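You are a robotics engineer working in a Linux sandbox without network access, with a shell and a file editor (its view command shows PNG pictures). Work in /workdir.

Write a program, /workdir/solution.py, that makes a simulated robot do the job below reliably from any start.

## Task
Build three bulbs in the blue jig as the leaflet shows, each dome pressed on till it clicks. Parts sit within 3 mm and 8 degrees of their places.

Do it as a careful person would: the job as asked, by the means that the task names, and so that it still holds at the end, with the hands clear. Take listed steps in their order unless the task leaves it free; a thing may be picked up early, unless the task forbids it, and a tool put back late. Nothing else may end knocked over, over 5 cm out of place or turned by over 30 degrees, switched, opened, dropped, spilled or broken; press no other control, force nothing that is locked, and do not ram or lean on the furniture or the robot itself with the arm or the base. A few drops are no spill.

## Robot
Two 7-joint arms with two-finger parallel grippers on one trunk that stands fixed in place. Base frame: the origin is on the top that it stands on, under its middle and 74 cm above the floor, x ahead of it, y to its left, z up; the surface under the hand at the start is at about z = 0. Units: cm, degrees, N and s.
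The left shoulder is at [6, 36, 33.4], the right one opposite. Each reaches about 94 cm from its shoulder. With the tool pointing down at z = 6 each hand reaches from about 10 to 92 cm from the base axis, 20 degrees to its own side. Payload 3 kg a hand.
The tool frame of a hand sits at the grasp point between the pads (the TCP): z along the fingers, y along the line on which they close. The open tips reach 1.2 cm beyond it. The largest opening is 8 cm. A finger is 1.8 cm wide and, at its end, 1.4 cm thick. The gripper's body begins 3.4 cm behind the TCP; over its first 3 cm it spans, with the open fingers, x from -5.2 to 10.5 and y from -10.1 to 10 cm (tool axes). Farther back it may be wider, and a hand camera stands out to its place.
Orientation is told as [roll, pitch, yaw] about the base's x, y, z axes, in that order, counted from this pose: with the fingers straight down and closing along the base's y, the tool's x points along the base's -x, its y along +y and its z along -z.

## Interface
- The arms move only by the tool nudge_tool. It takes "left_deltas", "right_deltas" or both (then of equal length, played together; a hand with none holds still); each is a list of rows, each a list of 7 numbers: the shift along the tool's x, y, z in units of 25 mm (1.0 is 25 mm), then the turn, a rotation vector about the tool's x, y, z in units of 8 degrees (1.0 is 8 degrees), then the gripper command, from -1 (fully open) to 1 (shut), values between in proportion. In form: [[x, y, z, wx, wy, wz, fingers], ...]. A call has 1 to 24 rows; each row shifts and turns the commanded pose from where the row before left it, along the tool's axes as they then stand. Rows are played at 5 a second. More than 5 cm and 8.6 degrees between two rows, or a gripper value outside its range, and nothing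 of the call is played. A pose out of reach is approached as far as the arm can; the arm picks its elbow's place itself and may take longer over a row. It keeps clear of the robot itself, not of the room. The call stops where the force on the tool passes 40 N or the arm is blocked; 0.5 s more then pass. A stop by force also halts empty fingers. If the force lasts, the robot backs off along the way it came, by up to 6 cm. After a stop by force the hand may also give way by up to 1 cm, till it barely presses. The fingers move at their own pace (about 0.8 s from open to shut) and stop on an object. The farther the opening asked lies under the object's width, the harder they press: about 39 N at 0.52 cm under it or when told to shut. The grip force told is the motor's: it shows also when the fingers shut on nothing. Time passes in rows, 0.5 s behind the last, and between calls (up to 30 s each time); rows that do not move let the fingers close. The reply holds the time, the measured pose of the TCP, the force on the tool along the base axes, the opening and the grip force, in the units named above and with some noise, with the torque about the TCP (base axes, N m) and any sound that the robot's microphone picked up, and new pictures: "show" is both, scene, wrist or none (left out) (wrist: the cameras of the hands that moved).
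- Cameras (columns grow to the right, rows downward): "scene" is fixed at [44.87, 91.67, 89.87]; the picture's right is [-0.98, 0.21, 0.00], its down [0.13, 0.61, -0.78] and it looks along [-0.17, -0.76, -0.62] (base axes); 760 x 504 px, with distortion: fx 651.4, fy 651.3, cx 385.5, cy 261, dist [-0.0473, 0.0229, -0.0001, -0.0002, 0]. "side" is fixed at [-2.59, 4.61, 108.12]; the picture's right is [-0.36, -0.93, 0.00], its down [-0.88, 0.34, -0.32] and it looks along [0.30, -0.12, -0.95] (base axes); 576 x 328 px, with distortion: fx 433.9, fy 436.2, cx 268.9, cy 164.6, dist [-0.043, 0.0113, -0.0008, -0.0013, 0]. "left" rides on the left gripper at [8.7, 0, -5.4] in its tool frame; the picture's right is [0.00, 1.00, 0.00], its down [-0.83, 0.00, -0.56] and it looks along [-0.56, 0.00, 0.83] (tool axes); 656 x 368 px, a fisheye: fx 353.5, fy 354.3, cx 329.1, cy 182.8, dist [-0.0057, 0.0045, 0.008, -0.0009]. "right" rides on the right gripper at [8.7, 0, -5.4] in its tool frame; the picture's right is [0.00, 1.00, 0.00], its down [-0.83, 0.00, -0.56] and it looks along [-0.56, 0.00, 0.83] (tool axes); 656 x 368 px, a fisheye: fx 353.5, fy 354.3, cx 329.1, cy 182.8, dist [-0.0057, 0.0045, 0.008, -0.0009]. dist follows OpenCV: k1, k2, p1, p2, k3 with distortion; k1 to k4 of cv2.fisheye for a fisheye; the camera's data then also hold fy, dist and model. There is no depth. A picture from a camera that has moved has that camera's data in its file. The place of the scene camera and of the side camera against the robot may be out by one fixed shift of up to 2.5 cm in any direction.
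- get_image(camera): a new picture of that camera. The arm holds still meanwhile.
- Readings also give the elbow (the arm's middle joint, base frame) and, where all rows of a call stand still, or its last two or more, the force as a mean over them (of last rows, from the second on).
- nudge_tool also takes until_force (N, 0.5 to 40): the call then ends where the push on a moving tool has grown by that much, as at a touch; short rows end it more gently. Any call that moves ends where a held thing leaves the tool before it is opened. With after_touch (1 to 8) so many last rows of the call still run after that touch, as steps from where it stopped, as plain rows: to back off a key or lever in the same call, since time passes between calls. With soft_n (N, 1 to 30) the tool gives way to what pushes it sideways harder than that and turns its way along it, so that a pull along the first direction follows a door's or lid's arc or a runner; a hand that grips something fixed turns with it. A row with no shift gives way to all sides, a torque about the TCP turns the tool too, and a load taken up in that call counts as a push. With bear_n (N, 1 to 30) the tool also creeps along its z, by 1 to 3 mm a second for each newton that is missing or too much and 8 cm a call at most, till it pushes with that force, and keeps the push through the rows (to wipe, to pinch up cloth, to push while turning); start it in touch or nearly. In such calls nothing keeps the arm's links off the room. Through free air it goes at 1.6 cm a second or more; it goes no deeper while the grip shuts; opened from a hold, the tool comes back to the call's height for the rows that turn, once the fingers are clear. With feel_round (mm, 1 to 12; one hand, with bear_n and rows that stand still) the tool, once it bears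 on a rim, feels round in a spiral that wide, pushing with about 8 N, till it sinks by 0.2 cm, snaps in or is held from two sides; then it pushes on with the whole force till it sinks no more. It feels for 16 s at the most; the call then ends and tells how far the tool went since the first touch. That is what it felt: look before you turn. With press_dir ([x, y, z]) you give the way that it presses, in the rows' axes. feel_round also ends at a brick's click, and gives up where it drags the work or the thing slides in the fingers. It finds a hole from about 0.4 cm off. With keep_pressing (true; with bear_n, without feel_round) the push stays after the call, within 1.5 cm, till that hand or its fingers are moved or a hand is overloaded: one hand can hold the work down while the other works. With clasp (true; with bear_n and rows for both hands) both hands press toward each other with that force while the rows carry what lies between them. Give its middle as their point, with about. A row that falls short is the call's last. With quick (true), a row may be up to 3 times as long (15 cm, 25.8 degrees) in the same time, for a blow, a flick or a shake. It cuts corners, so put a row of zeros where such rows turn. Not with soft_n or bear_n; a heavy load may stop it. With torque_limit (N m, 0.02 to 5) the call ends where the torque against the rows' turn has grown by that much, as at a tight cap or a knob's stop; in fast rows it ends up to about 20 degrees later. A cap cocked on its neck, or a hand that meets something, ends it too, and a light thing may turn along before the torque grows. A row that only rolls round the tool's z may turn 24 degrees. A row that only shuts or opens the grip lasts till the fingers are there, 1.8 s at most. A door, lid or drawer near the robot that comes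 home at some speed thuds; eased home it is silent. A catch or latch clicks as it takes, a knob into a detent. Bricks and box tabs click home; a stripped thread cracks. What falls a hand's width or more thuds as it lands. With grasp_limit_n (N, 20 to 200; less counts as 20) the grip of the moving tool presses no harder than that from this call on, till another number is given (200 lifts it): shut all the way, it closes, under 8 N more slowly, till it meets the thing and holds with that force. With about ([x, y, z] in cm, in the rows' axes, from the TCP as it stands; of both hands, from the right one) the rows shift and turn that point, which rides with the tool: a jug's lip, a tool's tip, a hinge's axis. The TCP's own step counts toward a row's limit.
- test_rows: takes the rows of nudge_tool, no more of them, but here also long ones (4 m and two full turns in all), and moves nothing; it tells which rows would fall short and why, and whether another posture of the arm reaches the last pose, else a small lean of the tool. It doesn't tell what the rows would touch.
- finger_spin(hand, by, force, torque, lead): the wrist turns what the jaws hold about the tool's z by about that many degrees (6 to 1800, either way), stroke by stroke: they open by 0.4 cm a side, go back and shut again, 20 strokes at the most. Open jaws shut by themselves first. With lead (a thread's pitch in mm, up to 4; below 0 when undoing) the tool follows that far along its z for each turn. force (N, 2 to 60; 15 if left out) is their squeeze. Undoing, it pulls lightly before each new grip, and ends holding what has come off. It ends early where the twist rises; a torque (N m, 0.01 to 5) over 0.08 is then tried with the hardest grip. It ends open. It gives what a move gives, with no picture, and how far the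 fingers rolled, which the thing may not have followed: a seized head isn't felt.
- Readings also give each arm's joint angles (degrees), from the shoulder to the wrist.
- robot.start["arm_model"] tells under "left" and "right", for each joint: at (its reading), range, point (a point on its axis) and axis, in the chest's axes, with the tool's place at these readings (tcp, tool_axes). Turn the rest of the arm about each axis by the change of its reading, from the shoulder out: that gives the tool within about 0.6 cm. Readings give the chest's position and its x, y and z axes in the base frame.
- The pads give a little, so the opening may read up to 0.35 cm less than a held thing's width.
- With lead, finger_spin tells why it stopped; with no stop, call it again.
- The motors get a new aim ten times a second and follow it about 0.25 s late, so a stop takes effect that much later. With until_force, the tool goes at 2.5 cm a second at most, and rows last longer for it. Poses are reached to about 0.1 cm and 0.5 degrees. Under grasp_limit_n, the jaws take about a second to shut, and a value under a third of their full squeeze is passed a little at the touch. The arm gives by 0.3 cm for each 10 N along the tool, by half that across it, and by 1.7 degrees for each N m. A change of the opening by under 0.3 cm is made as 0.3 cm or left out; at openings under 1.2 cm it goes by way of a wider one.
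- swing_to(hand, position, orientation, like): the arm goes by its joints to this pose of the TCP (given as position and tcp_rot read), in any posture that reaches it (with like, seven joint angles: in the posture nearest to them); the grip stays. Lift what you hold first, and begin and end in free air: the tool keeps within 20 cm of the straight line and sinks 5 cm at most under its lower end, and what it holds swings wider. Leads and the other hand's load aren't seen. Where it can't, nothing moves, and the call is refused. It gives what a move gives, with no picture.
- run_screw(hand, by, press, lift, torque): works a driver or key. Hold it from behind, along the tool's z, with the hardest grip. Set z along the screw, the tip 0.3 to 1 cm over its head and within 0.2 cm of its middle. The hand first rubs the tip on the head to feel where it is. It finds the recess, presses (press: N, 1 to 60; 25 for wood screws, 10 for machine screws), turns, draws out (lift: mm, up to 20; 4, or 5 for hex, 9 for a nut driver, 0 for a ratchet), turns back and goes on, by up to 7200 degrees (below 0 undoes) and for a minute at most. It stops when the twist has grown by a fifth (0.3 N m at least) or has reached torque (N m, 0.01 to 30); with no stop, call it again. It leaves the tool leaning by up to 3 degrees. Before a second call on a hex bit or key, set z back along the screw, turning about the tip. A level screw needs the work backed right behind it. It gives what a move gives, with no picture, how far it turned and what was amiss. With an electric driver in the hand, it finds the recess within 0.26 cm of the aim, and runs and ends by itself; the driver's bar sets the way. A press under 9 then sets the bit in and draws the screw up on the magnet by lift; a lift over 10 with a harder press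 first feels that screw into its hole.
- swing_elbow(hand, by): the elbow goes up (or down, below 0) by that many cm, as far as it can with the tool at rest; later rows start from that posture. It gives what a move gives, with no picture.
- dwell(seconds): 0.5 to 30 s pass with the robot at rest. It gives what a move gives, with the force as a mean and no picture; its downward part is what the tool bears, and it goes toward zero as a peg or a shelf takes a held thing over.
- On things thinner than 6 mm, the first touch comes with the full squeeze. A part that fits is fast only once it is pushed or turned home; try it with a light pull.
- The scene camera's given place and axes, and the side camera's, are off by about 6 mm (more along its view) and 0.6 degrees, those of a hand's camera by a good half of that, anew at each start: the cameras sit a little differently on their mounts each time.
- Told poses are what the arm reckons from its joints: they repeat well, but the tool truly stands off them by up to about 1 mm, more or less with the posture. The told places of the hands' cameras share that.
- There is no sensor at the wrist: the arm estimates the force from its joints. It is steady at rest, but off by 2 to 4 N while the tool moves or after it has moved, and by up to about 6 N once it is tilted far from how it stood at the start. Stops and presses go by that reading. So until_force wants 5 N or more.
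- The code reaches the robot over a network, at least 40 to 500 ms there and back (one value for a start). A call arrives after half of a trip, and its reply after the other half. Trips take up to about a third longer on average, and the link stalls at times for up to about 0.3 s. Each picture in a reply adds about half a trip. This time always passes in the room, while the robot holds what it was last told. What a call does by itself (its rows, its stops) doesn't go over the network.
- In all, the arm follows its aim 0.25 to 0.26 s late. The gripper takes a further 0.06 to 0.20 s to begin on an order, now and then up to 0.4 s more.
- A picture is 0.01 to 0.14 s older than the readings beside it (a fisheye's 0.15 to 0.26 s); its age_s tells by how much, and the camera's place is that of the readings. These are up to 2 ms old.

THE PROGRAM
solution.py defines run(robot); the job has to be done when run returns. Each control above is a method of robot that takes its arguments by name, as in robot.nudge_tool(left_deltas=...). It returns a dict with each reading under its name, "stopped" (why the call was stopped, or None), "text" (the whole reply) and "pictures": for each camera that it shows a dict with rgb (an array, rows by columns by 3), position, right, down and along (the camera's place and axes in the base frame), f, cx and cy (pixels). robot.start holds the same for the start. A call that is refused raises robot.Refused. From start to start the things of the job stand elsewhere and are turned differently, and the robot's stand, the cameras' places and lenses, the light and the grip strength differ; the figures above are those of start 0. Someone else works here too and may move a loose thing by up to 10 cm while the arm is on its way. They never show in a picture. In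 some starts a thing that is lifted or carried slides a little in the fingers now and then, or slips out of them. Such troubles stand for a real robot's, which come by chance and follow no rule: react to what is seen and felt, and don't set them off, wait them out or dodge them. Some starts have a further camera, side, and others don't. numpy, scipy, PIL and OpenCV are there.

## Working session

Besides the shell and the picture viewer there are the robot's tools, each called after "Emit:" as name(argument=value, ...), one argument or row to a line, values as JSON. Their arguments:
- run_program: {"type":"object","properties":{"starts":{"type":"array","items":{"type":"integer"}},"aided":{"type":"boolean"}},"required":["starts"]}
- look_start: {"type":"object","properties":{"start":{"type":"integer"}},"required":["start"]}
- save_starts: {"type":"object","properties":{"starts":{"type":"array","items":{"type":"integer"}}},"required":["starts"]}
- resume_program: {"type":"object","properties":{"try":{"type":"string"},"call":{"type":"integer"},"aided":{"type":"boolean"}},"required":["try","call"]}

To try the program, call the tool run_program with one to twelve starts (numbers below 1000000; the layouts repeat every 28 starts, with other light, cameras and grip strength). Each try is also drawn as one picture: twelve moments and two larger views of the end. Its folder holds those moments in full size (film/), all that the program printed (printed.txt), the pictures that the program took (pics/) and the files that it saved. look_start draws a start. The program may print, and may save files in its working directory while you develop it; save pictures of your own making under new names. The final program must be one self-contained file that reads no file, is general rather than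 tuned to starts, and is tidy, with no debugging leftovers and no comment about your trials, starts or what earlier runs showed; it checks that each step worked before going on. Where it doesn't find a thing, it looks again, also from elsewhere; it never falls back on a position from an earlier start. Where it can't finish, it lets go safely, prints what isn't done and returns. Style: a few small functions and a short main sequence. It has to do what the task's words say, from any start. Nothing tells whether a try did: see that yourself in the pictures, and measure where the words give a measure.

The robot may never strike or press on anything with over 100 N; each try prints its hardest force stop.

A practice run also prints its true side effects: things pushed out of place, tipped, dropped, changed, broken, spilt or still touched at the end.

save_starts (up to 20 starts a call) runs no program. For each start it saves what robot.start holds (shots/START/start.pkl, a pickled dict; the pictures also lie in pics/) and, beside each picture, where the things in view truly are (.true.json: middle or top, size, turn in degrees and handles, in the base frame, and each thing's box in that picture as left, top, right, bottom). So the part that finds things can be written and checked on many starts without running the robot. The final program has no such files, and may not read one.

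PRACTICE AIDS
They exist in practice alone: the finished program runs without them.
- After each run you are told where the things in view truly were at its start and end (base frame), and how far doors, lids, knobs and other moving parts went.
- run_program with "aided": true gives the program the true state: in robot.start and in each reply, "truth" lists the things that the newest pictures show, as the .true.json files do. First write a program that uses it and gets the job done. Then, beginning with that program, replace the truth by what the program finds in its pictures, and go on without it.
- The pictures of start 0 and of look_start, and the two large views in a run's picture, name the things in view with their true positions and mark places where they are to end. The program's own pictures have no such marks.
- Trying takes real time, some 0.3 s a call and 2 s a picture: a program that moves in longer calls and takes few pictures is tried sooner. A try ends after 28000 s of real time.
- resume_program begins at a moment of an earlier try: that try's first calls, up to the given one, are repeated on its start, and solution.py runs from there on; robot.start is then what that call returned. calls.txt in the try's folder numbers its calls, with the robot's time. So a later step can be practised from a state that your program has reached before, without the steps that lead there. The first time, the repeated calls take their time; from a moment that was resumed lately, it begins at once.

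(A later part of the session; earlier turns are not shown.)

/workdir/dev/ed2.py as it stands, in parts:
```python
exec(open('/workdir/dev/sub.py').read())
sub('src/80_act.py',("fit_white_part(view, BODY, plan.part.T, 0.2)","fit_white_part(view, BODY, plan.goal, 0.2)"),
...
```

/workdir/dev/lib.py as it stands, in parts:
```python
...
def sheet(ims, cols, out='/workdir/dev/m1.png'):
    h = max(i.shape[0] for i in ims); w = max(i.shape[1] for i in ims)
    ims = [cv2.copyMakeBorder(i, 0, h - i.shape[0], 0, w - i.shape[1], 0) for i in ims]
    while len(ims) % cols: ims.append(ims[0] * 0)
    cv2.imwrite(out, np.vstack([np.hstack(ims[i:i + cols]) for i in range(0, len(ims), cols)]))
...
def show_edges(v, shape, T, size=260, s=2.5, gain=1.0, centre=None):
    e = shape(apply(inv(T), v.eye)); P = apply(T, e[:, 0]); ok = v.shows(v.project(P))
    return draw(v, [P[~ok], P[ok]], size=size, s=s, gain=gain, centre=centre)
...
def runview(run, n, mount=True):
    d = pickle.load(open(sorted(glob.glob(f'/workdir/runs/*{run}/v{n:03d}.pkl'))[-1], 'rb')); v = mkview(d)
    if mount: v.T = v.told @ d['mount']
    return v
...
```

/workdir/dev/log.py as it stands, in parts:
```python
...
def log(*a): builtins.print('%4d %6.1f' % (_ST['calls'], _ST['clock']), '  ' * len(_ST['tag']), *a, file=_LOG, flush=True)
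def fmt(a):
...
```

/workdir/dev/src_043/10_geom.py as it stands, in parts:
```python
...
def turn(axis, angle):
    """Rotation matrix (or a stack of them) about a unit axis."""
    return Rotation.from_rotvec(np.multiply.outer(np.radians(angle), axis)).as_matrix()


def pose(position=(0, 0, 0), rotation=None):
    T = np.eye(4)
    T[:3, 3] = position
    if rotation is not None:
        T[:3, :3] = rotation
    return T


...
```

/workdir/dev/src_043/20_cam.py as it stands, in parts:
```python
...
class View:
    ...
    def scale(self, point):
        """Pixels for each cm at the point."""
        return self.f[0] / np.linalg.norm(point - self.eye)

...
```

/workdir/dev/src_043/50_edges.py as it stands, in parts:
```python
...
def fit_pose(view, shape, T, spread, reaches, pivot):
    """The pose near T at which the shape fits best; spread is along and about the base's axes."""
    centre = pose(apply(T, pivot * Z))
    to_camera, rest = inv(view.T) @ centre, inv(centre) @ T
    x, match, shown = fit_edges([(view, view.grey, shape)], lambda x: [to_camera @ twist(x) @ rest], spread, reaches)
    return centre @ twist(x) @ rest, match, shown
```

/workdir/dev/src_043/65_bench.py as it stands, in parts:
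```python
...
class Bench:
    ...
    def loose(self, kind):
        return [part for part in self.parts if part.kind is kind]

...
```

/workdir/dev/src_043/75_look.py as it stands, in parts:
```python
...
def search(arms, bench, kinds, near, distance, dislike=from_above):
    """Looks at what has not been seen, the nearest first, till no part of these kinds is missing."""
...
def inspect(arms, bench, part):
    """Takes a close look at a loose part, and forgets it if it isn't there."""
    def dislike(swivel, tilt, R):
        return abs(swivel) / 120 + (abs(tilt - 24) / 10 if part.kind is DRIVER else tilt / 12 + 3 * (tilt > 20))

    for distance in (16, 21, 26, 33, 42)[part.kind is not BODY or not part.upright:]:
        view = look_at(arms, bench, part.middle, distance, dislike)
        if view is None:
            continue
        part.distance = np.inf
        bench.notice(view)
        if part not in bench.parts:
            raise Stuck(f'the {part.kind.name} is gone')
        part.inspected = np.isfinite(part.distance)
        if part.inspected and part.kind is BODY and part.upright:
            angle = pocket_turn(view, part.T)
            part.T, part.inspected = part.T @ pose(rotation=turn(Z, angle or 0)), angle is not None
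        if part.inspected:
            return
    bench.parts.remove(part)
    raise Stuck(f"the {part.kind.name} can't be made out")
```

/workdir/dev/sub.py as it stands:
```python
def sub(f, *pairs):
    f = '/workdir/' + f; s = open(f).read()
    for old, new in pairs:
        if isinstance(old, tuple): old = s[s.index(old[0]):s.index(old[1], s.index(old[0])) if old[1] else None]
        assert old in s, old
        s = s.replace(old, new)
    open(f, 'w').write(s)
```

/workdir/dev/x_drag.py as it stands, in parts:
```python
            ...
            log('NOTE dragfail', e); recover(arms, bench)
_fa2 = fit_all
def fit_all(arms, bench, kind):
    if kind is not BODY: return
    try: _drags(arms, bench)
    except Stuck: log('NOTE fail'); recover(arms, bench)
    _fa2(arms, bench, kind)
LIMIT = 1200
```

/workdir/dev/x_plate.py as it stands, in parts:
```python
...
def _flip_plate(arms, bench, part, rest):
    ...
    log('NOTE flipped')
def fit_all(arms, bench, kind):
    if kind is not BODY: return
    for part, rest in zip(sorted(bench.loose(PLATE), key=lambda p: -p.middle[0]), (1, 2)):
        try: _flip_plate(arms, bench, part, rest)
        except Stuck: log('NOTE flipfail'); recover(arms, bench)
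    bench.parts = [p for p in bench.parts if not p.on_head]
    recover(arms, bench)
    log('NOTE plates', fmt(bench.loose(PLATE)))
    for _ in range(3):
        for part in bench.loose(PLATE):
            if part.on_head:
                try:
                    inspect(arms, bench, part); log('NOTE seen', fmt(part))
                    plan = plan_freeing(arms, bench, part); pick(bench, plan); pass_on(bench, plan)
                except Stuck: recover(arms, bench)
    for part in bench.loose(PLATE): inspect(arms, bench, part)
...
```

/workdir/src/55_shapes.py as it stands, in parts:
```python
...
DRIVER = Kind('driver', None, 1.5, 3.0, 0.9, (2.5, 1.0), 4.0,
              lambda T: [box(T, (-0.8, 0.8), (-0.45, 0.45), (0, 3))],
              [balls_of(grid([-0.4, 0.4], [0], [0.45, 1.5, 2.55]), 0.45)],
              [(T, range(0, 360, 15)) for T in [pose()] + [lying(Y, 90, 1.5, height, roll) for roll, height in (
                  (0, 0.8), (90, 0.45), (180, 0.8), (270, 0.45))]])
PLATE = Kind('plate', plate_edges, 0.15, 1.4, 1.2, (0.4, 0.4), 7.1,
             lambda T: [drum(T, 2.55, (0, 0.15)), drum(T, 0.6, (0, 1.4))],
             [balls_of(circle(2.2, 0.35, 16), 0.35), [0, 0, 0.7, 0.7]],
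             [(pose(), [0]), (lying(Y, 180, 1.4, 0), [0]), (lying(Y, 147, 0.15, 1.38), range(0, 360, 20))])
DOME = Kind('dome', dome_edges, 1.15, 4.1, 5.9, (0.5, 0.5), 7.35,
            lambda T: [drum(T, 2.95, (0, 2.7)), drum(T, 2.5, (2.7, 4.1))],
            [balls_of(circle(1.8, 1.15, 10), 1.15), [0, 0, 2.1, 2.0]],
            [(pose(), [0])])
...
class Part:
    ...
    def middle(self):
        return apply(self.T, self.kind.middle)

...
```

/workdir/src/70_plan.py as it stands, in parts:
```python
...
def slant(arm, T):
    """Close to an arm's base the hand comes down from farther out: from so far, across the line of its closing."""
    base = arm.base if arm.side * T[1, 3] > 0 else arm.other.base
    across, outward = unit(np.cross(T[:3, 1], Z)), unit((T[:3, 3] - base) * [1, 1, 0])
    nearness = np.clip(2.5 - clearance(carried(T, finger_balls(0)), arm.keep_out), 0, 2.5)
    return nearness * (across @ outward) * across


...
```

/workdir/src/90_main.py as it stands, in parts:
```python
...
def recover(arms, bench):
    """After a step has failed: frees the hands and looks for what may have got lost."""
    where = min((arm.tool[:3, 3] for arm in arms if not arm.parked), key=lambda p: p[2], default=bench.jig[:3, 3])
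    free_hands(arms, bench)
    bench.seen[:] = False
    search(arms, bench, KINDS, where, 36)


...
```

Emit:
run_program(
  starts=[202,209,227,183],
  aided=true,
)

```text
start 202: the program ran to its end; ended at 498 s after 238 calls; force stops 0; side effects: none; picture: runs/045_start202/film.png
truly, at the start (base frame, cm): bulb body middle [34.7, -24.6, 4.0], turned -144.0 degrees; bulb driver middle [21.9, -15.8, 2.1], turned 125.0 degrees; diode plate middle [17.1, -82.9, 0.7], turned -119.0 degrees; bulb body middle [12.7, -22.3, 3.4], turned 27.0 degrees; bulb driver middle [35.3, -46.5, 1.5], turned 53.0 degrees; diode plate middle [28.2, -76.5, 0.7], turned -6.0 degrees; bulb body middle [42.5, -41.5, 3.4], turned 72.0 degrees; bulb driver middle [34.8, -35.3, 1.5], turned 122.0 degrees; diode plate middle [35.6, -61.5, 0.7], turned -163.0 degrees; opal dome middle [17.7, -67.1, 2.1], turned -142.0 degrees; opal dome middle [45.7, -82.4, 2.1], turned 3.0 degrees; opal dome middle [33.5, -90.7, 2.1], turned 75.0 degrees; leaflet middle [61.1, -30.9, 13.3], turned -92.0 degrees; scrap tray middle [32.2, 16.0, 1.5], turned -90.0 degrees
truly, at the end (base frame, cm): bulb body middle [34.7, -24.6, 4.0], turned -144.0 degrees; bulb driver middle [21.9, -15.8, 2.1], turned 125.0 degrees; diode plate middle [17.1, -82.9, 0.7], turned -119.0 degrees; bulb body middle [12.7, -22.3, 3.4], turned 27.0 degrees; bulb driver middle [35.3, -46.5, 1.5], turned 53.0 degrees; diode plate middle [44.5, -7.1, 0.9], turned 132.0 degrees; bulb body middle [42.5, -41.5, 3.4], turned 72.0 degrees; bulb driver middle [34.8, -35.3, 1.5], turned 122.0 degrees; diode plate middle [46.3, 5.1, 0.7], turned 77.0 degrees; opal dome middle [17.7, -67.1, 2.1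], turned -142.0 degrees; opal dome middle [45.7, -82.4, 2.1], turned 3.0 degrees; opal dome middle [33.5, -90.7, 2.1], turned 75.0 degrees

start 209: the program ran to its end; ended at 536 s after 246 calls; force stops 0; side effects: none; picture: runs/045_start209/film.png
truly, at the start (base frame, cm): bulb body middle [16.7, -25.8, 3.4], turned 142.0 degrees; bulb driver middle [45.1, -12.5, 1.5], turned 96.0 degrees; diode plate middle [42.1, -39.6, 0.7], turned 73.0 degrees; bulb body middle [23.0, -4.7, 4.0], turned -153.0 degrees; bulb driver middle [39.9, -8.9, 1.5], turned 46.0 degrees; diode plate middle [26.1, -72.4, 0.7], turned -161.0 degrees; bulb body middle [40.1, -16.9, 2.0], turned 61.0 degrees; bulb driver middle [42.4, -13.1, 1.5], turned 83.0 degrees; diode plate middle [36.7, -77.0, 0.7], turned -18.0 degrees; opal dome middle [39.6, -27.9, 2.1], turned -106.0 degrees; opal dome middle [19.9, -42.7, 2.1], turned 40.0 degrees; opal dome middle [34.8, -60.2, 2.1], turned 147.0 degrees; leaflet middle [59.3, -31.5, 13.3], turned -93.0 degrees
truly, at the end (base frame, cm): bulb body middle [16.7, -25.8, 3.4], turned 142.0 degrees; bulb driver middle [45.1, -12.5, 1.5], turned 96.0 degrees; diode plate middle [46.2, 2.1, 0.7], turned -46.0 degrees; bulb body middle [23.0, -4.7, 4.0], turned -153.0 degrees; bulb driver middle [39.9, -8.9, 1.5], turned 46.0 degrees; diode plate middle [26.1, -72.4, 0.7], turned -161.0 degrees; bulb body middle [40.1, -16.9, 2.0], turned 61.0 degrees; bulb driver middle [42.4, -13.1, 1.5], turned 83.0 degrees; diode plate middle [12.2, -11.8, 0.7], turned -46.0 degrees; opal dome middle [39.6, -27.9, 2.1], turned -106.0 degrees; opal dome middle [19.9, -42.7, 2.1], turned 40.0 degrees; opal dome middle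 [34.8, -60.2, 2.1], turned 147.0 degrees

start 227: the program ran to its end; ended at 491 s after 236 calls; force stops 0; side effects: none; picture: runs/045_start227/film.png
truly, at the start (base frame, cm): bulb body middle [28.5, 25.9, 4.0], turned 14.0 degrees; bulb driver middle [26.8, 40.4, 1.5], turned 130.0 degrees; diode plate middle [23.2, 3.9, 0.7], turned -101.0 degrees; bulb body middle [12.9, 0.5, 3.4], turned 83.0 degrees; bulb driver middle [41.3, 7.8, 1.5], turned 111.0 degrees; diode plate middle [14.8, -10.5, 0.7], turned -103.0 degrees; bulb body middle [46.4, 23.8, 3.4], turned -1.0 degrees; bulb driver middle [40.4, 33.7, 1.5], turned -28.0 degrees; diode plate middle [44.9, -17.3, 0.7], turned 164.0 degrees; opal dome middle [27.0, -22.8, 2.1], turned 172.0 degrees; opal dome middle [23.9, -49.5, 2.1], turned -53.0 degrees; opal dome middle [17.4, -23.4, 2.1], turned 172.0 degrees; leaflet middle [62.2, -12.6, 13.3], turned -90.0 degrees
truly, at the end (base frame, cm): bulb body middle [28.5, 25.9, 4.0], turned 14.0 degrees; bulb driver middle [26.8, 40.4, 1.5], turned 130.0 degrees; diode plate middle [42.4, -23.2, 0.9], turned 99.0 degrees; bulb body middle [12.9, 0.5, 3.4], turned 83.0 degrees; bulb driver middle [41.3, 7.8, 1.5], turned 111.0 degrees; diode plate middle [14.8, -10.5, 0.7], turned -103.0 degrees; bulb body middle [46.4, 23.8, 3.4], turned -1.0 degrees; bulb driver middle [40.4, 33.7, 1.5], turned -28.0 degrees; diode plate middle [44.2, -0.8, 0.7], turned 14.0 degrees; opal dome middle [27.0, -22.8, 2.1], turned 172.0 degrees; opal dome middle [23.9, -49.5, 2.1], turned -53.0 degrees; opal dome middle [17.4, -23.4, 2.1], turned 172.0 degrees

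start 183: the program ran to its end; ended at 256 s after 126 calls; force stops 0; side effects: none; picture: runs/045_start183/film.png
truly, at the start (base frame, cm): bulb body middle [4.8, -22.1, 3.4], turned 52.0 degrees; bulb driver middle [30.3, -15.9, 2.1], turned 157.0 degrees; diode plate middle [22.2, -64.9, 0.7], turned 102.0 degrees; bulb body middle [40.7, -30.0, 3.4], turned -29.0 degrees; bulb driver middle [20.9, -30.8, 1.5], turned 111.0 degrees; diode plate middle [20.0, -81.8, 0.7], turned -143.0 degrees; bulb body middle [23.1, 3.6, 3.4], turned -117.0 degrees; bulb driver middle [31.6, -7.1, 2.1], turned 131.0 degrees; diode plate middle [47.6, -71.3, 0.7], turned -100.0 degrees; opal dome middle [31.0, -63.2, 2.1], turned 109.0 degrees; opal dome middle [4.2, -56.8, 2.1], turned 95.0 degrees; opal dome middle [47.8, -54.9, 2.1], turned -60.0 degrees; leaflet middle [58.9, -24.8, 13.3], turned -92.0 degrees
truly, at the end (base frame, cm): bulb body middle [4.8, -22.1, 3.4], turned 52.0 degrees; bulb driver middle [30.3, -15.9, 2.1], turned 157.0 degrees; diode plate middle [26.2, -72.0, 0.7], turned 104.0 degrees; bulb body middle [40.7, -30.0, 3.4], turned -29.0 degrees; bulb driver middle [20.9, -30.8, 1.5], turned 111.0 degrees; diode plate middle [20.0, -81.8, 0.7], turned -143.0 degrees; bulb body middle [23.1, 3.6, 3.4], turned -117.0 degrees; bulb driver middle [31.6, -7.1, 2.1], turned 131.0 degrees; diode plate middle [46.2, 8.0, 0.7], turned 130.0 degrees; opal dome middle [31.0, -63.2, 2.1], turned 109.0 degrees; opal dome middle [4.2, -56.8, 2.1], turned 95.0 degrees; opal dome middle [47.8, -54.9, 2.1], turned -60.0 degrees
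Not finished, as the plate is gone: socket 1 lacks its body, driver, plate, dome; socket 2 lacks its body, driver, plate, dome; socket 3 lacks its body, driver, plate, dome.
```

```bash
cd /workdir && for s in 202 209 227 183; do echo == $s; grep -v " pic \| = *$" runs/045_start$s/log.txt | sed -n '/NOTE plates/,$p' | cut -c1-200 | head -26; done
```

```text
== 202
 148  316.0  NOTE plates [<plate [ 17.24 -82.93  -0.02] yaw0 tilt0.0 m0.91 d25> <plate [46.24  3.06  1.41] yaw180 tilt179.9 m1.00 d37> <plate [44.39 -7.05  1.52] yaw-73 tilt147.8 m1.00 d35>]
 148  316.0  inspect   <plate [46.24  3.06  1.41] yaw180 tilt179.9 m1.00 d37>
 151  320.2  NOTE seen <plate [46.27  3.07  1.42] yaw180 tilt180.0 m1.00 d20>
 151  320.2  pick  <plan right <plate [46.27  3.07  1.42] yaw180 tilt180.0 m1.00 d20> cost6.6 sockNone goal[52.  0. 30.] g[ 69. 166.   0.]>
 159  337.2    REFIT plate True moved [0.05 0.09 0.01] err [0.02 0.06 0.03] tilt 179.8/180 yaw 180/13.0
 163  345.8  pass_on  <plan right <plate [46.32  3.16  1.43] yaw180 tilt179.8 m1.00 d20> cost6.6 sockNone goal[52.  0. 30.] g[ 69. 166.   0.]>
 168  354.2    HELD plate m0.88 w4.92 prior err [ 0.07  0.04 -0.02] err [-0.    0.04  0.06] tilt 90.8/90 yaw 1/-179.0
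 181  384.5    put_aside left 
 181  384.5      set_down  <plan left <plate [52.04  0.12 37.81] yaw1 tilt90.8 m1.00 d0> cost0.8 sockNone goal[46.23  5.05  0.  ] g[-0. -0. 45.]>
 185  397.9        HELD plate m0.98 w1.07 prior err [ 0.06  0.01 -0.1 ] err [-0.03 -0.07  0.09] tilt 0.2/1 yaw -90/77.0
 188  404.4        ! row 8  F by as much  [46.3   5.13  1.66] w 1.11 foot -0.14
 190  407.2  inspect   <plate [44.39 -7.05  1.52] yaw-73 tilt147.8 m1.00 d35>
 194  412.3  NOTE seen <plate [44.42 -7.19  1.52] yaw-68 tilt147.1 m1.00 d20>
 194  412.3  pick  <plan right <plate [44.42 -7.19  1.52] yaw-68 tilt147.1 m1.00 d20> cost7.2 sockNone goal[52.  0. 30.] g[  -0. -147.   -0.]>
 201  427.4    REFIT plate False moved [0. 0. 0.] err [-0.22  0.26  0.03] tilt 147.1/148 yaw -68/132.0
 201  427.4    STUCK the plate isn't where it was
 201  427.4  recover  
 202  429.6    search   [body driver plate dome] [44.4  -7.21 10.21] 36
 202  429.6  inspect   <plate [44.42 -7.19  1.52] yaw-68 tilt147.1 m1.00 d20>
 205  433.8  NOTE seen <plate [44.47 -7.05  1.53] yaw-72 tilt147.7 m1.00 d21>
 205  433.8  pick  <plan left <plate [44.47 -7.05  1.53] yaw-72 tilt147.7 m1.00 d21> cost7.8 sockNone goal[52.  0. 30.] g[-173.    0.   51.]>
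 212  448.7    REFIT plate False moved [0. 0. 0.] err [-0.15  0.41  0.04] tilt 147.7/148 yaw -72/132.0
 212  448.7    STUCK the plate isn't where it was
 212  448.7  recover  
 213  450.2    search   [body driver plate dome] [44.51 -7.06 10.17] 36
 213  450.2  inspect   <plate [44.47 -7.05  1.53] yaw-72 tilt147.7 m1.00 d21>
== 209
 142  315.2  NOTE plates [<plate [ 26.05 -72.58  -0.02] yaw0 tilt0.0 m0.88 d24> <plate [46.24 11.96  1.52] yaw-149 tilt147.1 m1.00 d36> <plate [46.4   2.03  1.41] yaw180 tilt180.0 m1.00 d37>]
 142  315.2  inspect   <plate [46.24 11.96  1.52] yaw-149 tilt147.1 m1.00 d36>
 145  319.8  NOTE seen <plate [46.24 12.    1.53] yaw-148 tilt147.3 m1.00 d21>
 145  319.8  pick  <plan right <plate [46.24 12.    1.53] yaw-148 tilt147.3 m1.00 d21> cost7.2 sockNone goal[52.  0. 30.] g[  -0. -147.   -0.]>
 153  337.6    REFIT plate True moved [-0.08  0.08  0.  ] err [-0.03 -0.02  0.04] tilt 147.3/148 yaw -148/-97.0
 157  347.1  pass_on  <plan right <plate [46.15 12.08  1.53] yaw-148 tilt147.3 m1.00 d21> cost7.2 sockNone goal[52.  0. 30.] g[  -0. -147.   -0.]>
 160  352.2    HELD plate m0.28 w4.96 prior err [ 0.06 -0.06 -0.1 ] err [ 0.06 -0.06 -0.1 ] tilt 90.3/90 yaw -179/-3.0
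 173  386.3    put_aside left 
 173  386.3      set_down  <plan left <plate [52.05 -0.03 38.17] yaw-179 tilt90.3 m1.00 d0> cost0.9 sockNone goal[ 12.23 -11.98   0.  ] g[ -0.  -0. -90.]>
 173  386.3        REFUSED swing_to left from T[52.    1.58 38.18][  38.3 -104.1  104.5] [-60.1  76.6  98.8 138.2  36.4  11.8  18.6] to [45.75 14.56 18.79] [-38.9 -13.1  70.3 162.3  -6.2  -5.   87.6] 
 174  389.2        REFUSED swing_to left from T[44.22  2.4  19.2 ][-38.6  11.   38.9] [-49.3  31.5  84.9 150.1  18.5   3.4  50.3] to [45.75 14.56 18.79] [-38.9 -13.1  70.3 162.3  -6.2  -5.   87.6] oth
 179  398.4        HELD plate m0.81 w1.08 prior err [-0.05  0.04  0.18] err [-0.16  0.12  0.13] tilt 0.1/1 yaw 0/-46.0
 182  405.3        ! row 8  F by as much  [ 12.16 -11.86   1.43] w 1.08 foot -0.13
 184  408.2  inspect   <plate [46.4   2.03  1.41] yaw180 tilt180.0 m1.00 d37>
 188  413.4  NOTE seen <plate [46.37  2.06  1.43] yaw180 tilt180.0 m1.00 d21>
 188  413.4  pick  <plan right <plate [46.37  2.06  1.43] yaw180 tilt180.0 m1.00 d21> cost6.6 sockNone goal[52.  0. 30.] g[ 69. 166.   0.]>
 195  430.1    REFIT plate True moved [-0.11  0.08 -0.01] err [-0.04 -0.06  0.03] tilt 179.7/180 yaw 180/137.0
 199  439.5  pass_on  <plan right <plate [46.26  2.14  1.43] yaw180 tilt179.7 m1.00 d21> cost6.6 sockNone goal[52.  0. 30.] g[ 69. 166.   0.]>
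 204  447.4    HELD plate m0.88 w4.87 prior err [ 0.02  0.12 -0.17] err [-0.07  0.14 -0.07] tilt 90.7/91 yaw 1/0.0
 217  484.6    put_aside left 
 217  484.6      set_down  <plan left <plate [52.04  0.03 37.81] yaw1 tilt90.7 m1.00 d0> cost0.5 sockNone goal[46.23  2.02  0.  ] g[-0. -0. 45.]>
 221  492.6        HELD plate m0.92 w1.08 prior err [-0.06 -0.04  0.11] err [-0.12 -0.04  0.13] tilt 0.6/0 yaw -90/-46.0
 224  499.5        ! row 8  F by as much  [46.28  2.09  1.49] w 1.08 foot -0.11
 226  502.7  inspect   <plate [ 26.05 -72.58  -0.02] yaw0 tilt0.0 m0.88 d24>
 232  513.7  inspect   <plate [ 12.23 -11.98   0.  ] yaw0 tilt0.0 m1.00 dinf>
 236  522.1  inspect   <plate [46.23  2.02  0.  ] yaw-90 tilt0.0 m1.00 dinf>
== 227
 144  311.1  NOTE plates [<plate [ 14.74 -10.74  -0.01] yaw0 tilt0.0 m1.00 d42> <plate [ 42.22 -23.29   1.53] yaw-64 tilt148.0 m1.00 d36> <plate [44.19 -1.09  1.41] yaw180 tilt179.9 m1.00 d47>]
 144  311.1  inspect   <plate [ 42.22 -23.29   1.53] yaw-64 tilt148.0 m1.00 d36>
 147  316.1  NOTE seen <plate [ 42.32 -23.35   1.56] yaw-65 tilt147.6 m1.00 d21>
 147  316.1  pick  <plan right <plate [ 42.32 -23.35   1.56] yaw-65 tilt147.6 m1.00 d21> cost7.1 sockNone goal[52.  0. 30.] g[  -0. -147.   -0.]>
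 154  333.0    REFIT plate False moved [0. 0. 0.] err [-0.24  0.19  0.06] tilt 147.6/148 yaw -65/99.0
 154  333.0    STUCK the plate isn't where it was
 154  333.0  recover  
 155  334.7    search   [body driver plate dome] [ 42.33 -23.46  10.16] 36
 155  334.7  inspect   <plate [44.2  -1.09  1.43] yaw180 tilt179.8 m1.00 d31>
 158  339.5  NOTE seen <plate [44.35 -0.86  1.43] yaw180 tilt180.0 m1.00 d21>
 158  339.5  pick  <plan right <plate [44.35 -0.86  1.43] yaw180 tilt180.0 m1.00 d21> cost6.4 sockNone goal[52.  0. 30.] g[ 69. 166.   0.]>
 162  345.9    REFIT plate True moved [-0.06 -0.01  0.02] err [-0.    0.03  0.04] tilt 179.9/180 yaw 180/76.0
 166  355.6  pass_on  <plan right <plate [44.3  -0.87  1.44] yaw180 tilt179.9 m1.00 d21> cost6.4 sockNone goal[52.  0. 30.] g[ 69. 166.   0.]>
 168  361.2    REFUSED swing_to right from T[ 55.16 -20.71  19.04][  7.2 -33.5  63.5] [-65.6  21.7  73.3 150.  -24.3  -1.6 -39. ] to [52.   -0.55 37.87] [-58.21  76.57  98.36 137.26  37.04  11.36  62.
 172  367.3    HELD plate m1.00 w4.95 prior err [-0.06 -0.07 -0.01] err [-0.13 -0.09 -0.01] tilt 90.8/90 yaw 0/-1.0
 183  397.0    put_aside left 
 183  397.0      set_down  <plan left <plate [52.01 -0.03 37.76] yaw0 tilt90.8 m1.00 d0> cost0.5 sockNone goal[44.18 -0.99  0.  ] g[ 0.  0. 45.]>
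 183  397.0        REFUSED swing_to left from T[52.02  1.57 37.82][   5.6  124.5 -125.9] [-59.5  84.   96.3 139.5  14.9  10.3 -10.7] to [41.36 52.72 39.37] [-143.3  -17.5   96.   109.5   33.4  127.   
 185  404.4        REFUSED swing_to left from T[41.35 52.77 39.33][ 13.7  78.2 137. ] [-142.9  -19.3   94.7  109.4   34.1  127.8  102.4] to [44.13 -1.05  8.67] [ 42.44  21.81   1.63 130.86  -1.75  27.
 189  413.5        HELD plate m0.91 w1.10 prior err [0.06 0.01 0.01] err [-0.11 -0.18  0.13] tilt 1.2/1 yaw -90/14.0
 192  420.4        ! row 8  F by as much  [44.14 -0.77  1.61] w 1.1 foot -0.11
 194  423.6  inspect   <plate [ 42.32 -23.35   1.56] yaw-65 tilt147.6 m1.00 d21>
 198  429.4  NOTE seen <plate [ 42.31 -23.32   1.55] yaw-65 tilt147.7 m1.00 d21>
 198  429.4  pick  <plan right <plate [ 42.31 -23.32   1.55] yaw-65 tilt147.7 m1.00 d21> cost7.1 sockNone goal[52.  0. 30.] g[ -21. -161.   -3.]>
 206  445.9    REFIT plate False moved [0. 0. 0.] err [-0.25  0.22  0.06] tilt 147.7/148 yaw -65/99.0
 206  445.9    STUCK the plate isn't where it was
== 183
 117  242.0  NOTE plates [<plate [ 20.24 -81.82  -0.01] yaw0 tilt0.0 m1.00 d43> <plate [ 22.22 -64.9   -0.01] yaw0 tilt0.0 m1.00 d21> <plate [ 26.34 -72.02  -0.01] yaw0 tilt0.0 m1.00 d38>]
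 117  242.0  inspect   <plate [ 20.24 -81.82  -0.01] yaw0 tilt0.0 m1.00 d43>
 120  246.9  inspect   <plate [ 22.22 -64.9   -0.01] yaw0 tilt0.0 m1.00 d21>
 123  251.7    STUCK the plate is gone
 125  255.9  real 367.3272364139557 cpu 36.487719035
```

```bash
cd /workdir && grep -v " = *$" runs/045_start183/log.txt | sed -n '/inspect/,$p' | cut -c1-170 | grep -v " pic " | head -24; grep -B1 "REFIT plate False" runs/045_start2*/log.txt | grep pic | cut -c1-120; cat > dev/t_379.py <<'EOF'
exec(open('/workdir/dev/lib.py').read())
import re
ims=[]
for s in (202,227):
    L=open(f'runs/045_start{s}/log.txt').read().split('\n')
    for i,l in enumerate(L):
        if 'REFIT plate False' in l:
            n=int(re.search(r'pic (\d+)',L[i-1]).group(1)); v=runview(f'045_start{s}',n)
            m=[re.search(r'<plate \[([^\]]*)\] yaw(\S+) tilt(\S+)',x) for x in L[:i] if ' pick ' in x][-1]
            T=pose(np.array(m.group(1).split(),float),turn(Z,float(m.group(2))+180)@turn(Y,float(m.group(3))))
            print(fit_pose(v,plate_edges,T,[1,1,.1,1,1,15],(max(v.scale(T[:3,3])*.45,3),4,2),.15)[1:])
            ims.append(show_edges(v,plate_edges,T,size=240,s=2))
sheet(ims[:3],3)
EOF
python3 dev/t_379.py
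```

```text
  62  109.7  inspect   <plate [ 47.78 -71.16  -0.  ] yaw0 tilt0.0 m1.00 d43>
  66  123.6  pick  <plan right <plate [ 47.73 -71.22   0.01] yaw0 tilt0.0 m1.00 d21> cost6.3 sockNone goal[52.   1.6 30. ] g[ -0.   0. -30.]>
  70  130.5    REFIT plate True moved [-0.05 -0.03 -0.02] err [ 0.08  0.05 -0.01] tilt 0.0/0 yaw 0/-100.0
  75  147.1  REFUSED swing_to right from T[ 52.61 -51.41  26.99][  24.7  -32.1 -101.5] [-41.6 -12.3  31.8 153.3  51.8   3.3  46. ] to [37.7  -0.72 20.22] [-22.48  13.27  
  85  178.7  NOTE staged grip 4.97
  89  190.8  put_aside left 
  89  190.8    set_down  <plan left <plate [52.04  1.61 40.71] yaw-180 tilt89.8 m1.00 d0> cost0.5 sockNone goal[46.22  8.02  1.4 ] g[  0. 180.   0.]>
  93  199.2      HELD plate m0.94 w4.97 prior err [-0.03  0.01 -0.1 ] err [0.01 0.09 0.01] tilt 179.4/179 yaw 150/130.0
  96  205.6      ! row 7  F by as much  [46.19  7.98  1.91] w 4.97 foot 1.40
  98  208.7  NOTE flipped
  98  208.7  inspect   <plate [ 22.35 -64.9   -0.01] yaw0 tilt0.0 m1.00 d43>
 104  220.4  pick  <plan right <plate [ 22.27 -64.91   0.02] yaw0 tilt0.0 m1.00 d21> cost10.0 sockNone goal[52.   1.6 30. ] g[  0.  -0. -90.]>
 108  226.2    REFIT plate True moved [-0.05  0.   -0.03] err [ 0.02 -0.   -0.01] tilt 0.0/0 yaw 0/102.0
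 112  234.6    STUCK the fingers have missed the plate
 112  234.6  NOTE flipfail
 112  234.6  recover  
 113  236.7    search   [body driver plate dome] [ 22.25 -64.91   1.54] 36
 113  236.7  recover  
 114  238.0    search   [body driver plate dome] [ 22.2  -64.92  10.63] 36
 117  242.0  NOTE plates [<plate [ 20.24 -81.82  -0.01] yaw0 tilt0.0 m1.00 d43> <plate [ 22.22 -64.9   -0.01] yaw0 tilt0.0 m1.00 d21> <plate [ 26.34 -72.02  -0.01] yaw0 t
 117  242.0  inspect   <plate [ 20.24 -81.82  -0.01] yaw0 tilt0.0 m1.00 d43>
 120  246.9  inspect   <plate [ 22.22 -64.9   -0.01] yaw0 tilt0.0 m1.00 d21>
 123  251.7    STUCK the plate is gone
 125  255.9  real 367.3272364139557 cpu 36.487719035
runs/045_start202/log.txt- 201  427.4    pic 27 r T[44.4  -7.21 10.21][  0.1   0.4 111.5]
runs/045_start202/log.txt- 212  448.7    pic 29 l T[44.51 -7.06 10.17][ -0.7  -0.3 -72.3]
runs/045_start202/log.txt- 223  469.9    pic 31 r T[44.4  -7.38 10.94][ 11.  -16.6 123.7]
runs/045_start227/log.txt- 154  333.0    pic 24 r T[ 42.33 -23.46  10.16][ -0.6   0.5 115.4]
runs/045_start227/log.txt- 206  445.9    pic 30 r T[ 42.3  -23.48  10.93][ 10.6 -16.2 127.8]
runs/045_start227/log.txt- 217  468.5    pic 32 l T[ 42.44 -23.32  10.96][ 13.8  10.1 -49.6]
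(np.float64(0.08333333333333333), np.float64(1.0))
(np.float64(0.16), np.float64(1.0))
(np.float64(0.06), np.float64(1.0))
(np.float64(0.08333333333333333), np.float64(1.0))
(np.float64(0.08), np.float64(1.0))
(np.float64(0.2), np.float64(1.0))
```

View /workdir/dev/m1.png

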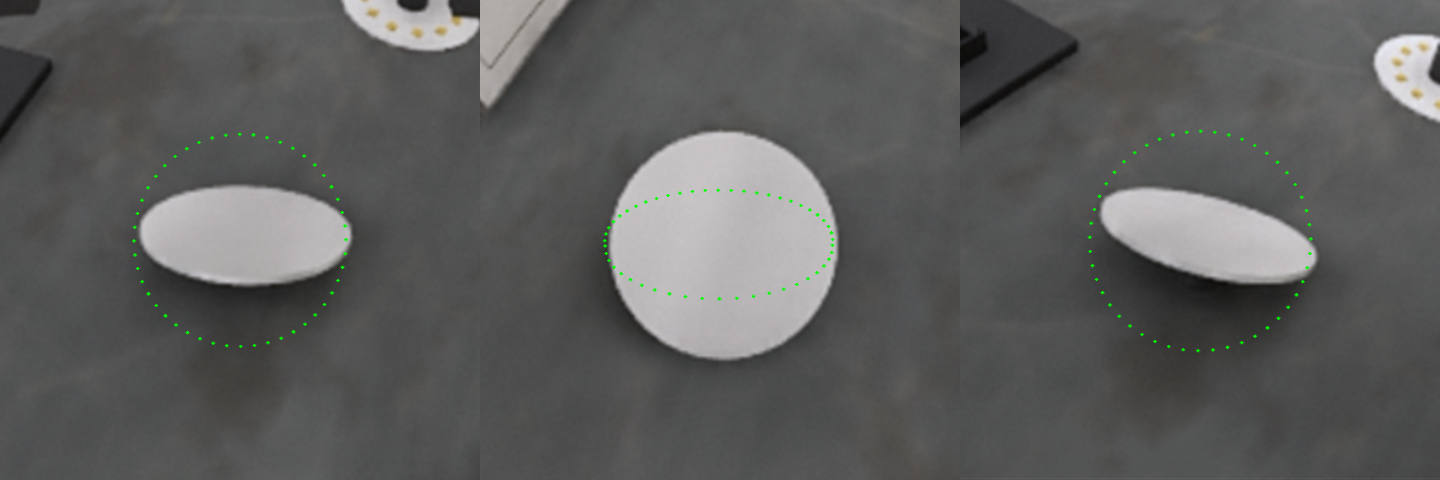

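```bash
cd /workdir && python3 - <<'EOF'
exec(open('/workdir/dev/sub.py').read())
sub('src/75_look.py', ('''    """Takes a close look at a loose part, and forgets it if it isn't there."""
    def dislike(swivel, tilt, R):
        return abs(swivel) / 120 + (abs(tilt - 24) / 10 if part.kind is DRIVER else tilt / 12 + 3 * (tilt > 20))
''', '''    """Takes a close look at a loose part, and forgets it if it isn't there.

    How a driver stands, and which way an overturned plate is tipped, show only at a slant."""
    def dislike(swivel, tilt, R):
        if part.kind is PLATE and part.on_head:
            return abs(swivel) / 120 + (34 - tilt) / 4
        return abs(swivel) / 120 + (abs(tilt - 24) / 10 if part.kind is DRIVER else tilt / 12 + 3 * (tilt > 20))
'''))
s=open('dev/x_plate.py').read()
s=s[:s.index('def fit_all')]+'''_fa2 = fit_all
def fit_all(arms, bench, kind):
    if kind is PLATE:
        for part, rest in zip(sorted(bench.loose(PLATE), key=lambda p: -p.middle[0]), (2, 2, 1)):
            try: _flip_plate(arms, bench, part, rest)
            except Stuck: log('NOTE flipfail'); recover(arms, bench)
        bench.parts = [p for p in bench.parts if not p.on_head]
        recover(arms, bench)
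        log('NOTE plates', fmt(bench.loose(PLATE)))
    if kind is not DOME: _fa2(arms, bench, kind)
LIMIT = 2200
'''
open('dev/x_plate.py','w').write(s)
EOF
./mk.sh dev/log.py dev/x_plate.py && bash dev/imp.sh
```

```text
imports ok
```

Emit:
run_program(
  starts=[202,227,233,207],
  aided=true,
)

```text
start 202: the program ran to its end; ended at 1117 s after 594 calls; force stops 0; side effects: none; picture: runs/046_start202/film.png
truly, at the start (base frame, cm): bulb body middle [34.7, -24.6, 4.0], turned -144.0 degrees; bulb driver middle [21.9, -15.8, 2.1], turned 125.0 degrees; diode plate middle [17.1, -82.9, 0.7], turned -119.0 degrees; bulb body middle [12.7, -22.3, 3.4], turned 27.0 degrees; bulb driver middle [35.3, -46.5, 1.5], turned 53.0 degrees; diode plate middle [28.2, -76.5, 0.7], turned -6.0 degrees; bulb body middle [42.5, -41.5, 3.4], turned 72.0 degrees; bulb driver middle [34.8, -35.3, 1.5], turned 122.0 degrees; diode plate middle [35.6, -61.5, 0.7], turned -163.0 degrees; opal dome middle [17.7, -67.1, 2.1], turned -142.0 degrees; opal dome middle [45.7, -82.4, 2.1], turned 3.0 degrees; opal dome middle [33.5, -90.7, 2.1], turned 75.0 degrees; leaflet middle [61.1, -30.9, 13.3], turned -92.0 degrees; scrap tray middle [32.2, 16.0, 1.5], turned -90.0 degrees
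truly, at the end (base frame, cm): bulb body middle [29.2, -43.0, 4.6], turned 90.0 degrees; bulb driver middle [29.3, -34.2, 5.5], turned -90.0 degrees; diode plate middle [29.2, -42.9, 7.8], turned -61.0 degrees; bulb body middle [29.2, -51.8, 4.6], turned 92.0 degrees; bulb driver middle [29.2, -51.8, 5.5], turned -88.0 degrees; diode plate middle [29.2, -34.2, 7.8], turned 50.0 degrees; bulb body middle [29.2, -34.2, 4.6], turned 90.0 degrees; diode plate middle [29.2, -51.7, 7.8], turned -73.0 degrees; opal dome middle [17.7, -67.1, 2.1], turned -142.0 degrees; opal dome middle [45.7, -82.4, 2.1], turned 3.0 degrees; opal dome middle [33.5, -90.7, 2.1], turned 75.0 degrees

start 227: the program ran to its end; ended at 1039 s after 528 calls; force stops 0; side effects: none; picture: runs/046_start227/film.png
truly, at the start (base frame, cm): bulb body middle [28.5, 25.9, 4.0], turned 14.0 degrees; bulb driver middle [26.8, 40.4, 1.5], turned 130.0 degrees; diode plate middle [23.2, 3.9, 0.7], turned -101.0 degrees; bulb body middle [12.9, 0.5, 3.4], turned 83.0 degrees; bulb driver middle [41.3, 7.8, 1.5], turned 111.0 degrees; diode plate middle [14.8, -10.5, 0.7], turned -103.0 degrees; bulb body middle [46.4, 23.8, 3.4], turned -1.0 degrees; bulb driver middle [40.4, 33.7, 1.5], turned -28.0 degrees; diode plate middle [44.9, -17.3, 0.7], turned 164.0 degrees; opal dome middle [27.0, -22.8, 2.1], turned 172.0 degrees; opal dome middle [23.9, -49.5, 2.1], turned -53.0 degrees; opal dome middle [17.4, -23.4, 2.1], turned 172.0 degrees; leaflet middle [62.2, -12.6, 13.3], turned -90.0 degrees
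truly, at the end (base frame, cm): bulb body middle [29.2, 5.8, 4.6], turned 90.0 degrees; bulb driver middle [29.2, -3.0, 5.5], turned -90.0 degrees; diode plate middle [29.2, 5.7, 7.8], turned 170.0 degrees; bulb body middle [29.2, -11.8, 4.6], turned 92.0 degrees; bulb driver middle [29.2, -11.8, 5.5], turned -88.0 degrees; diode plate middle [29.2, -3.0, 7.8], turned -75.0 degrees; bulb body middle [29.2, -3.0, 4.6], turned -90.0 degrees; bulb driver middle [29.2, 5.8, 5.5], turned -89.0 degrees; diode plate middle [29.2, -11.8, 7.8], turned 80.0 degrees; opal dome middle [27.0, -22.8, 2.1], turned 172.0 degrees; opal dome middle [23.9, -49.5, 2.1], turned -53.0 degrees; opal dome middle [17.4, -23.4, 2.1], turned 172.0 degrees

start 233: the program ran to its end; ended at 1097 s after 538 calls; force stops 0; side effects: none; picture: runs/046_start233/film.png
truly, at the start (base frame, cm): bulb body middle [44.8, 7.6, 3.4], turned -104.0 degrees; bulb driver middle [35.0, 30.8, 1.5], turned 151.0 degrees; diode plate middle [41.4, -22.7, 0.7], turned -106.0 degrees; bulb body middle [40.0, -7.8, 3.4], turned -98.0 degrees; bulb driver middle [32.1, 25.5, 2.1], turned -4.0 degrees; diode plate middle [26.3, -35.4, 0.7], turned -1.0 degrees; bulb body middle [15.3, 4.9, 3.4], turned 31.0 degrees; bulb driver middle [25.8, 35.0, 1.5], turned 11.0 degrees; diode plate middle [36.0, -63.6, 0.7], turned -83.0 degrees; opal dome middle [14.2, -9.3, 2.1], turned -154.0 degrees; opal dome middle [9.6, -20.4, 2.1], turned 157.0 degrees; opal dome middle [41.6, -40.6, 2.1], turned 143.0 degrees; leaflet middle [60.9, -7.6, 13.3], turned -90.0 degrees
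truly, at the end (base frame, cm): bulb body middle [29.2, -21.8, 4.6], turned -91.0 degrees; bulb driver middle [29.2, -21.8, 5.5], turned -90.0 degrees; diode plate middle [29.2, -13.0, 7.8], turned -78.0 degrees; bulb body middle [29.2, -13.0, 4.6], turned -89.0 degrees; bulb driver middle [29.2, -4.2, 5.5], turned -89.0 degrees; diode plate middle [29.2, -4.2, 7.8], turned -90.0 degrees; bulb body middle [29.2, -4.2, 4.6], turned 91.0 degrees; bulb driver middle [29.2, -13.0, 5.5], turned -89.0 degrees; diode plate middle [29.2, -21.8, 7.8], turned 70.0 degrees; opal dome middle [14.2, -9.3, 2.1], turned -154.0 degrees; opal dome middle [9.6, -20.4, 2.1], turned 157.0 degrees; opal dome middle [41.6, -40.6, 2.1], turned 143.0 degrees

start 207: the program ran to its end; ended at 907 s after 508 calls; force stops 0; side effects: none; picture: runs/046_start207/film.png
truly, at the start (base frame, cm): bulb body middle [42.4, -28.9, 3.4], turned 176.0 degrees; bulb driver middle [38.3, -10.4, 0.5], turned 118.0 degrees; diode plate middle [8.6, -55.8, 0.7], turned 151.0 degrees; bulb body middle [28.4, -19.6, 4.0], turned -176.0 degrees; bulb driver middle [15.7, -44.1, 1.5], turned 50.0 degrees; diode plate middle [17.2, -52.2, 0.7], turned 16.0 degrees; bulb body middle [35.4, -58.2, 3.4], turned 27.0 degrees; bulb driver middle [16.9, -6.5, 1.5], turned 153.0 degrees; diode plate middle [37.7, -94.6, 0.7], turned -118.0 degrees; opal dome middle [42.2, -41.7, 2.1], turned -140.0 degrees; opal dome middle [18.1, -63.8, 2.1], turned -7.0 degrees; opal dome middle [7.9, -86.1, 2.1], turned 38.0 degrees; scrap tray middle [32.2, 6.0, 1.5], turned -90.0 degrees; leaflet middle [60.1, 33.0, 13.3], turned -90.0 degrees
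truly, at the end (base frame, cm): bulb body middle [29.2, -44.2, 4.6], turned 91.0 degrees; diode plate middle [29.2, -53.0, 7.8], turned -89.0 degrees; bulb body middle [29.2, -53.0, 4.6], turned -91.0 degrees; diode plate middle [29.1, -61.7, 7.8], turned 106.0 degrees; bulb body middle [29.2, -61.8, 4.6], turned 90.0 degrees; diode plate middle [29.2, -44.2, 7.8], turned -10.0 degrees; opal dome middle [42.2, -41.7, 2.1], turned -140.0 degrees; opal dome middle [18.1, -63.8, 2.1], turned -7.0 degrees; opal dome middle [7.9, -86.1, 2.1], turned 38.0 degrees
```

```bash
cd /workdir && for s in 202 227 233 207; do echo == $s flipped $(grep -c "NOTE flipped" runs/046_start$s/log.txt) pass $(grep -c " pass_on " runs/046_start$s/log.txt); sed -n '/NOTE plates/,$p' runs/046_start$s/log.txt | grep "STUCK\|thud\|flipfail\|NOTE plates" | cut -c1-220; done
```

```text
== 202 flipped 2 pass 2
 403  801.3  NOTE plates [<plate [ 29.35 -68.63  -0.01] yaw-0 tilt0.0 m0.86 d28> <plate [46.09  3.15  1.51] yaw118 tilt147.6 m1.00 d46> <plate [ 12.2  -12.89   1.41] yaw180 tilt180.0 m1.00 d35>]
== 227 flipped 2 pass 2
 362  700.8  NOTE plates [<plate [23.06  3.67 -0.02] yaw0 tilt0.0 m0.88 d27> <plate [43.92 -0.74  1.51] yaw170 tilt147.0 m1.00 d45> <plate [12.16 12.93  1.41] yaw180 tilt179.9 m1.00 d36>]
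== 233 flipped 1 pass 2
 337  721.9  NOTE plates [<plate [ 26.35 -35.42   0.01] yaw0 tilt0.0 m1.00 d21> <plate [ 41.55 -22.77  -0.01] yaw-0 tilt0.0 m1.00 d21> <plate [ 36.58 -30.74  -0.  ] yaw0 tilt0.0 m1.00 d38>]
 340  727.3    STUCK the plate is gone
 420  876.6    STUCK something is in the way to the plate
 466  967.6    ! ft han thing left the tool; the commanded pose  thud [52.57 23.61 16.05] w 3.44 foot 15.50
 466  967.6    STUCK the left arm was stopped on its way
 496 1030.4        ! ght ha  thing left the tool; the commanded pose thud [37.83 16.87 26.58] w 0.0 foot 25.06
 496 1030.4        STUCK the right arm was stopped on its way
 496 1030.4      STUCK the right arm was stopped on its way
 496 1030.4    STUCK the right arm was stopped on its way
== 207 flipped 1 pass 1
 363  674.3  NOTE plates [<plate [ 17.06 -52.23  -0.03] yaw0 tilt0.0 m1.00 d22> <plate [  8.51 -55.82   0.01] yaw0 tilt0.0 m1.00 d20> <plate [45.47 -7.34  1.5 ] yaw136 tilt147.7 m1.00 d50>]
```

```bash
cd /workdir && awk '$1>=405 && $1<=470' runs/046_start233/log.txt | grep -v " pic " | cut -c1-190 | head -40; awk '$1>=414 && $1<=421' runs/046_start233/trace.txt | cut -c1-190
```

```text
 405  846.5  check  <plan left <plate [ 29.18 -12.97   7.1 ] yaw-91 tilt0.0 m1.00 d21> cost2.0 sock1 goal[ 29.29 -12.98   7.1 ] g[  0.   0. -90.]>
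 409  852.2      ! row 5  F by as much  [ 29.39 -13.08   9.74] w 0.0 
 410  853.5    press = 0.04 
 410  853.5  pick  <plan right <plate [ 26.35 -35.42   0.01] yaw0 tilt0.0 m1.00 d21> cost8.6 sock0 goal[29.11 -4.17  7.1 ] g[-0.  0. 45.]>
 418  872.4    REFIT plate True moved [-0.05 -0.02 -0.03] err [-0.   -0.04 -0.02] tilt 0.0/0 yaw 0/-1.0
 420  876.6    ! row 4   the arm was blocked (arm near the robot  [ 26.24 -35.39   7.21] w 3.29 
 420  876.6    STUCK something is in the way to the plate
 420  876.6  recover  
 421  878.1    search   [body driver plate dome] [ 26.24 -35.39   7.21] 36
 421  878.1  inspect   <plate [ 26.3  -35.44  -0.02] yaw0 tilt0.0 m1.00 d21>
 425  886.4  pick  <plan right <plate [ 26.35 -35.44   0.01] yaw0 tilt0.0 m1.00 d21> cost8.0 sock0 goal[29.11 -4.17  7.1 ] g[  0.   0. 135.]>
 431  898.5    REFIT plate True moved [-0.06 -0.01 -0.03] err [-0.   -0.05 -0.02] tilt 0.0/0 yaw 0/-1.0
 436  911.1  REFUSED swing_to right from T[ 42.41 -37.43  19.41][-20.7  -1.3 132.4] [  90.4   17.3 -100.   141.7 -149.8  -28.1   13.8] to [29.11 -4.17 11.5 ] [ 56.42   0.92  -2.36 157.53   0
 436  911.1  REFUSED swing_to right from T[ 42.41 -37.43  19.41][-20.7  -1.3 132.4] [  90.4   17.3 -100.   141.7 -149.8  -28.1   13.8] to [ 45.35 -11.72  14.29] [ 73.41   9.11 -51.18 149.62 
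 439  918.5  insert  <plan right <plate [ 26.3  -35.45  -0.02] yaw0 tilt0.0 m1.00 d21> cost8.0 sock0 goal[29.11 -4.17  7.1 ] g[  0.   0. 135.]>
 441  919.9    HELD plate m0.98 w1.08 prior err [0.02 0.03 0.04] err [-0.04  0.04  0.17] tilt 0.8/0 yaw -88/-90.0
 441  919.9    SEAT shift [ 0.11  0.   -0.07] err [-0.04  0.01  0.07] REL [ 0.   -0.03 -0.11]
 444  925.3    ! row 7   F by as muc  [29.11 -4.22  8.71] w 1.08 foot 6.94
 446  927.9  check  <plan right <plate [29.11 -4.17  7.1 ] yaw-89 tilt0.0 m1.00 d21> cost8.0 sock0 goal[29.22 -4.16  7.1 ] g[  0.   0. 135.]>
 450  933.8      ! row 5   F by as muc  [29.31 -3.95  9.74] w 0.0 
 451  935.0    press = 0.04 
 451  935.0  inspect   <plate [46.22 30.72  1.42] yaw180 tilt179.2 m1.00 d39>
 454  940.1  pick  <plan left <plate [45.95 30.55  1.53] yaw-163 tilt147.3 m1.00 d21> cost7.5 sockNone goal[52.  0. 30.] g[  -0. -147.   -0.]>
 461  956.2    REFIT plate True moved [ 0.24 -0.07  0.03] err [ 0.05 -0.1   0.07] tilt 147.3/148 yaw -162/-77.0
 465  965.5  pass_on  <plan left <plate [46.19 30.48  1.56] yaw-162 tilt147.3 m1.00 d21> cost7.5 sockNone goal[52.  0. 30.] g[  -0. -147.   -0.]>
 466  967.6    ! ft han thing left the tool; the commanded pose  thud [52.57 23.61 16.05] w 3.44 foot 15.50
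 466  967.6    STUCK the left arm was stopped on its way
 466  967.6  recover  
 467  969.4    search   [body driver plate dome] [52.57 23.61 16.05] 36
 470  973.4  inspect   <plate [52.12 25.27  1.42] yaw180 tilt180.0 m1.00 d37>
 414  865.8 pick r swing off10 T[ 45.94 -88.25  54.67][-69.8 -26.1 -48.7] w3.29 F [ 1.  0. -2.] [-12.  -2. -31. 108. -80.  53.  56.]  
 415  868.8 pick r swing off6 T[ 40.79 -62.84  24.53][-24.2  -9.1  39.9] w3.29 F [-0. -2. -0.] [  51.   16.  -96.  131. -153.  -28.   76.]  
 416  871.0 pick r swing off22 T[ 26.36 -35.39  10.15][-0.3 -0.1 45. ] w3.29 F [ 2. -1. -1.] [  83.   12.  -93.  164. -144.  -21.   90.]  
 417  872.4 pick r dwell  T[ 26.36 -35.39  10.14][-0.2 -0.1 45. ] w3.29 F [ 2. -1. -1.]   
 418  872.4 pick r get_i  T[ 26.36 -35.39  10.14][-0.2 -0.1 45. ] w3.29 F [ 2. -1. -1.]   
 419  874.0 pick r nudge n1 g3.30  T[ 26.3  -35.46  10.15][-0.2 -0.1 45.1] w3.29 F [ 1.  0. -2.]   
 420  876.6 pick r nudge n9 g3.30 until=8 T[ 26.24 -35.39   7.21][-0.2 -0.1 45.1] w3.29 F [ 2. -1.  0.]  stopped in row 4 ( 
 421  878.1 recover r nudge n3 g3.30  T[ 26.19 -35.4   10.65][-0.2 -0.1 45. ] w3.29 F [ 1.  0. -0.]   
```

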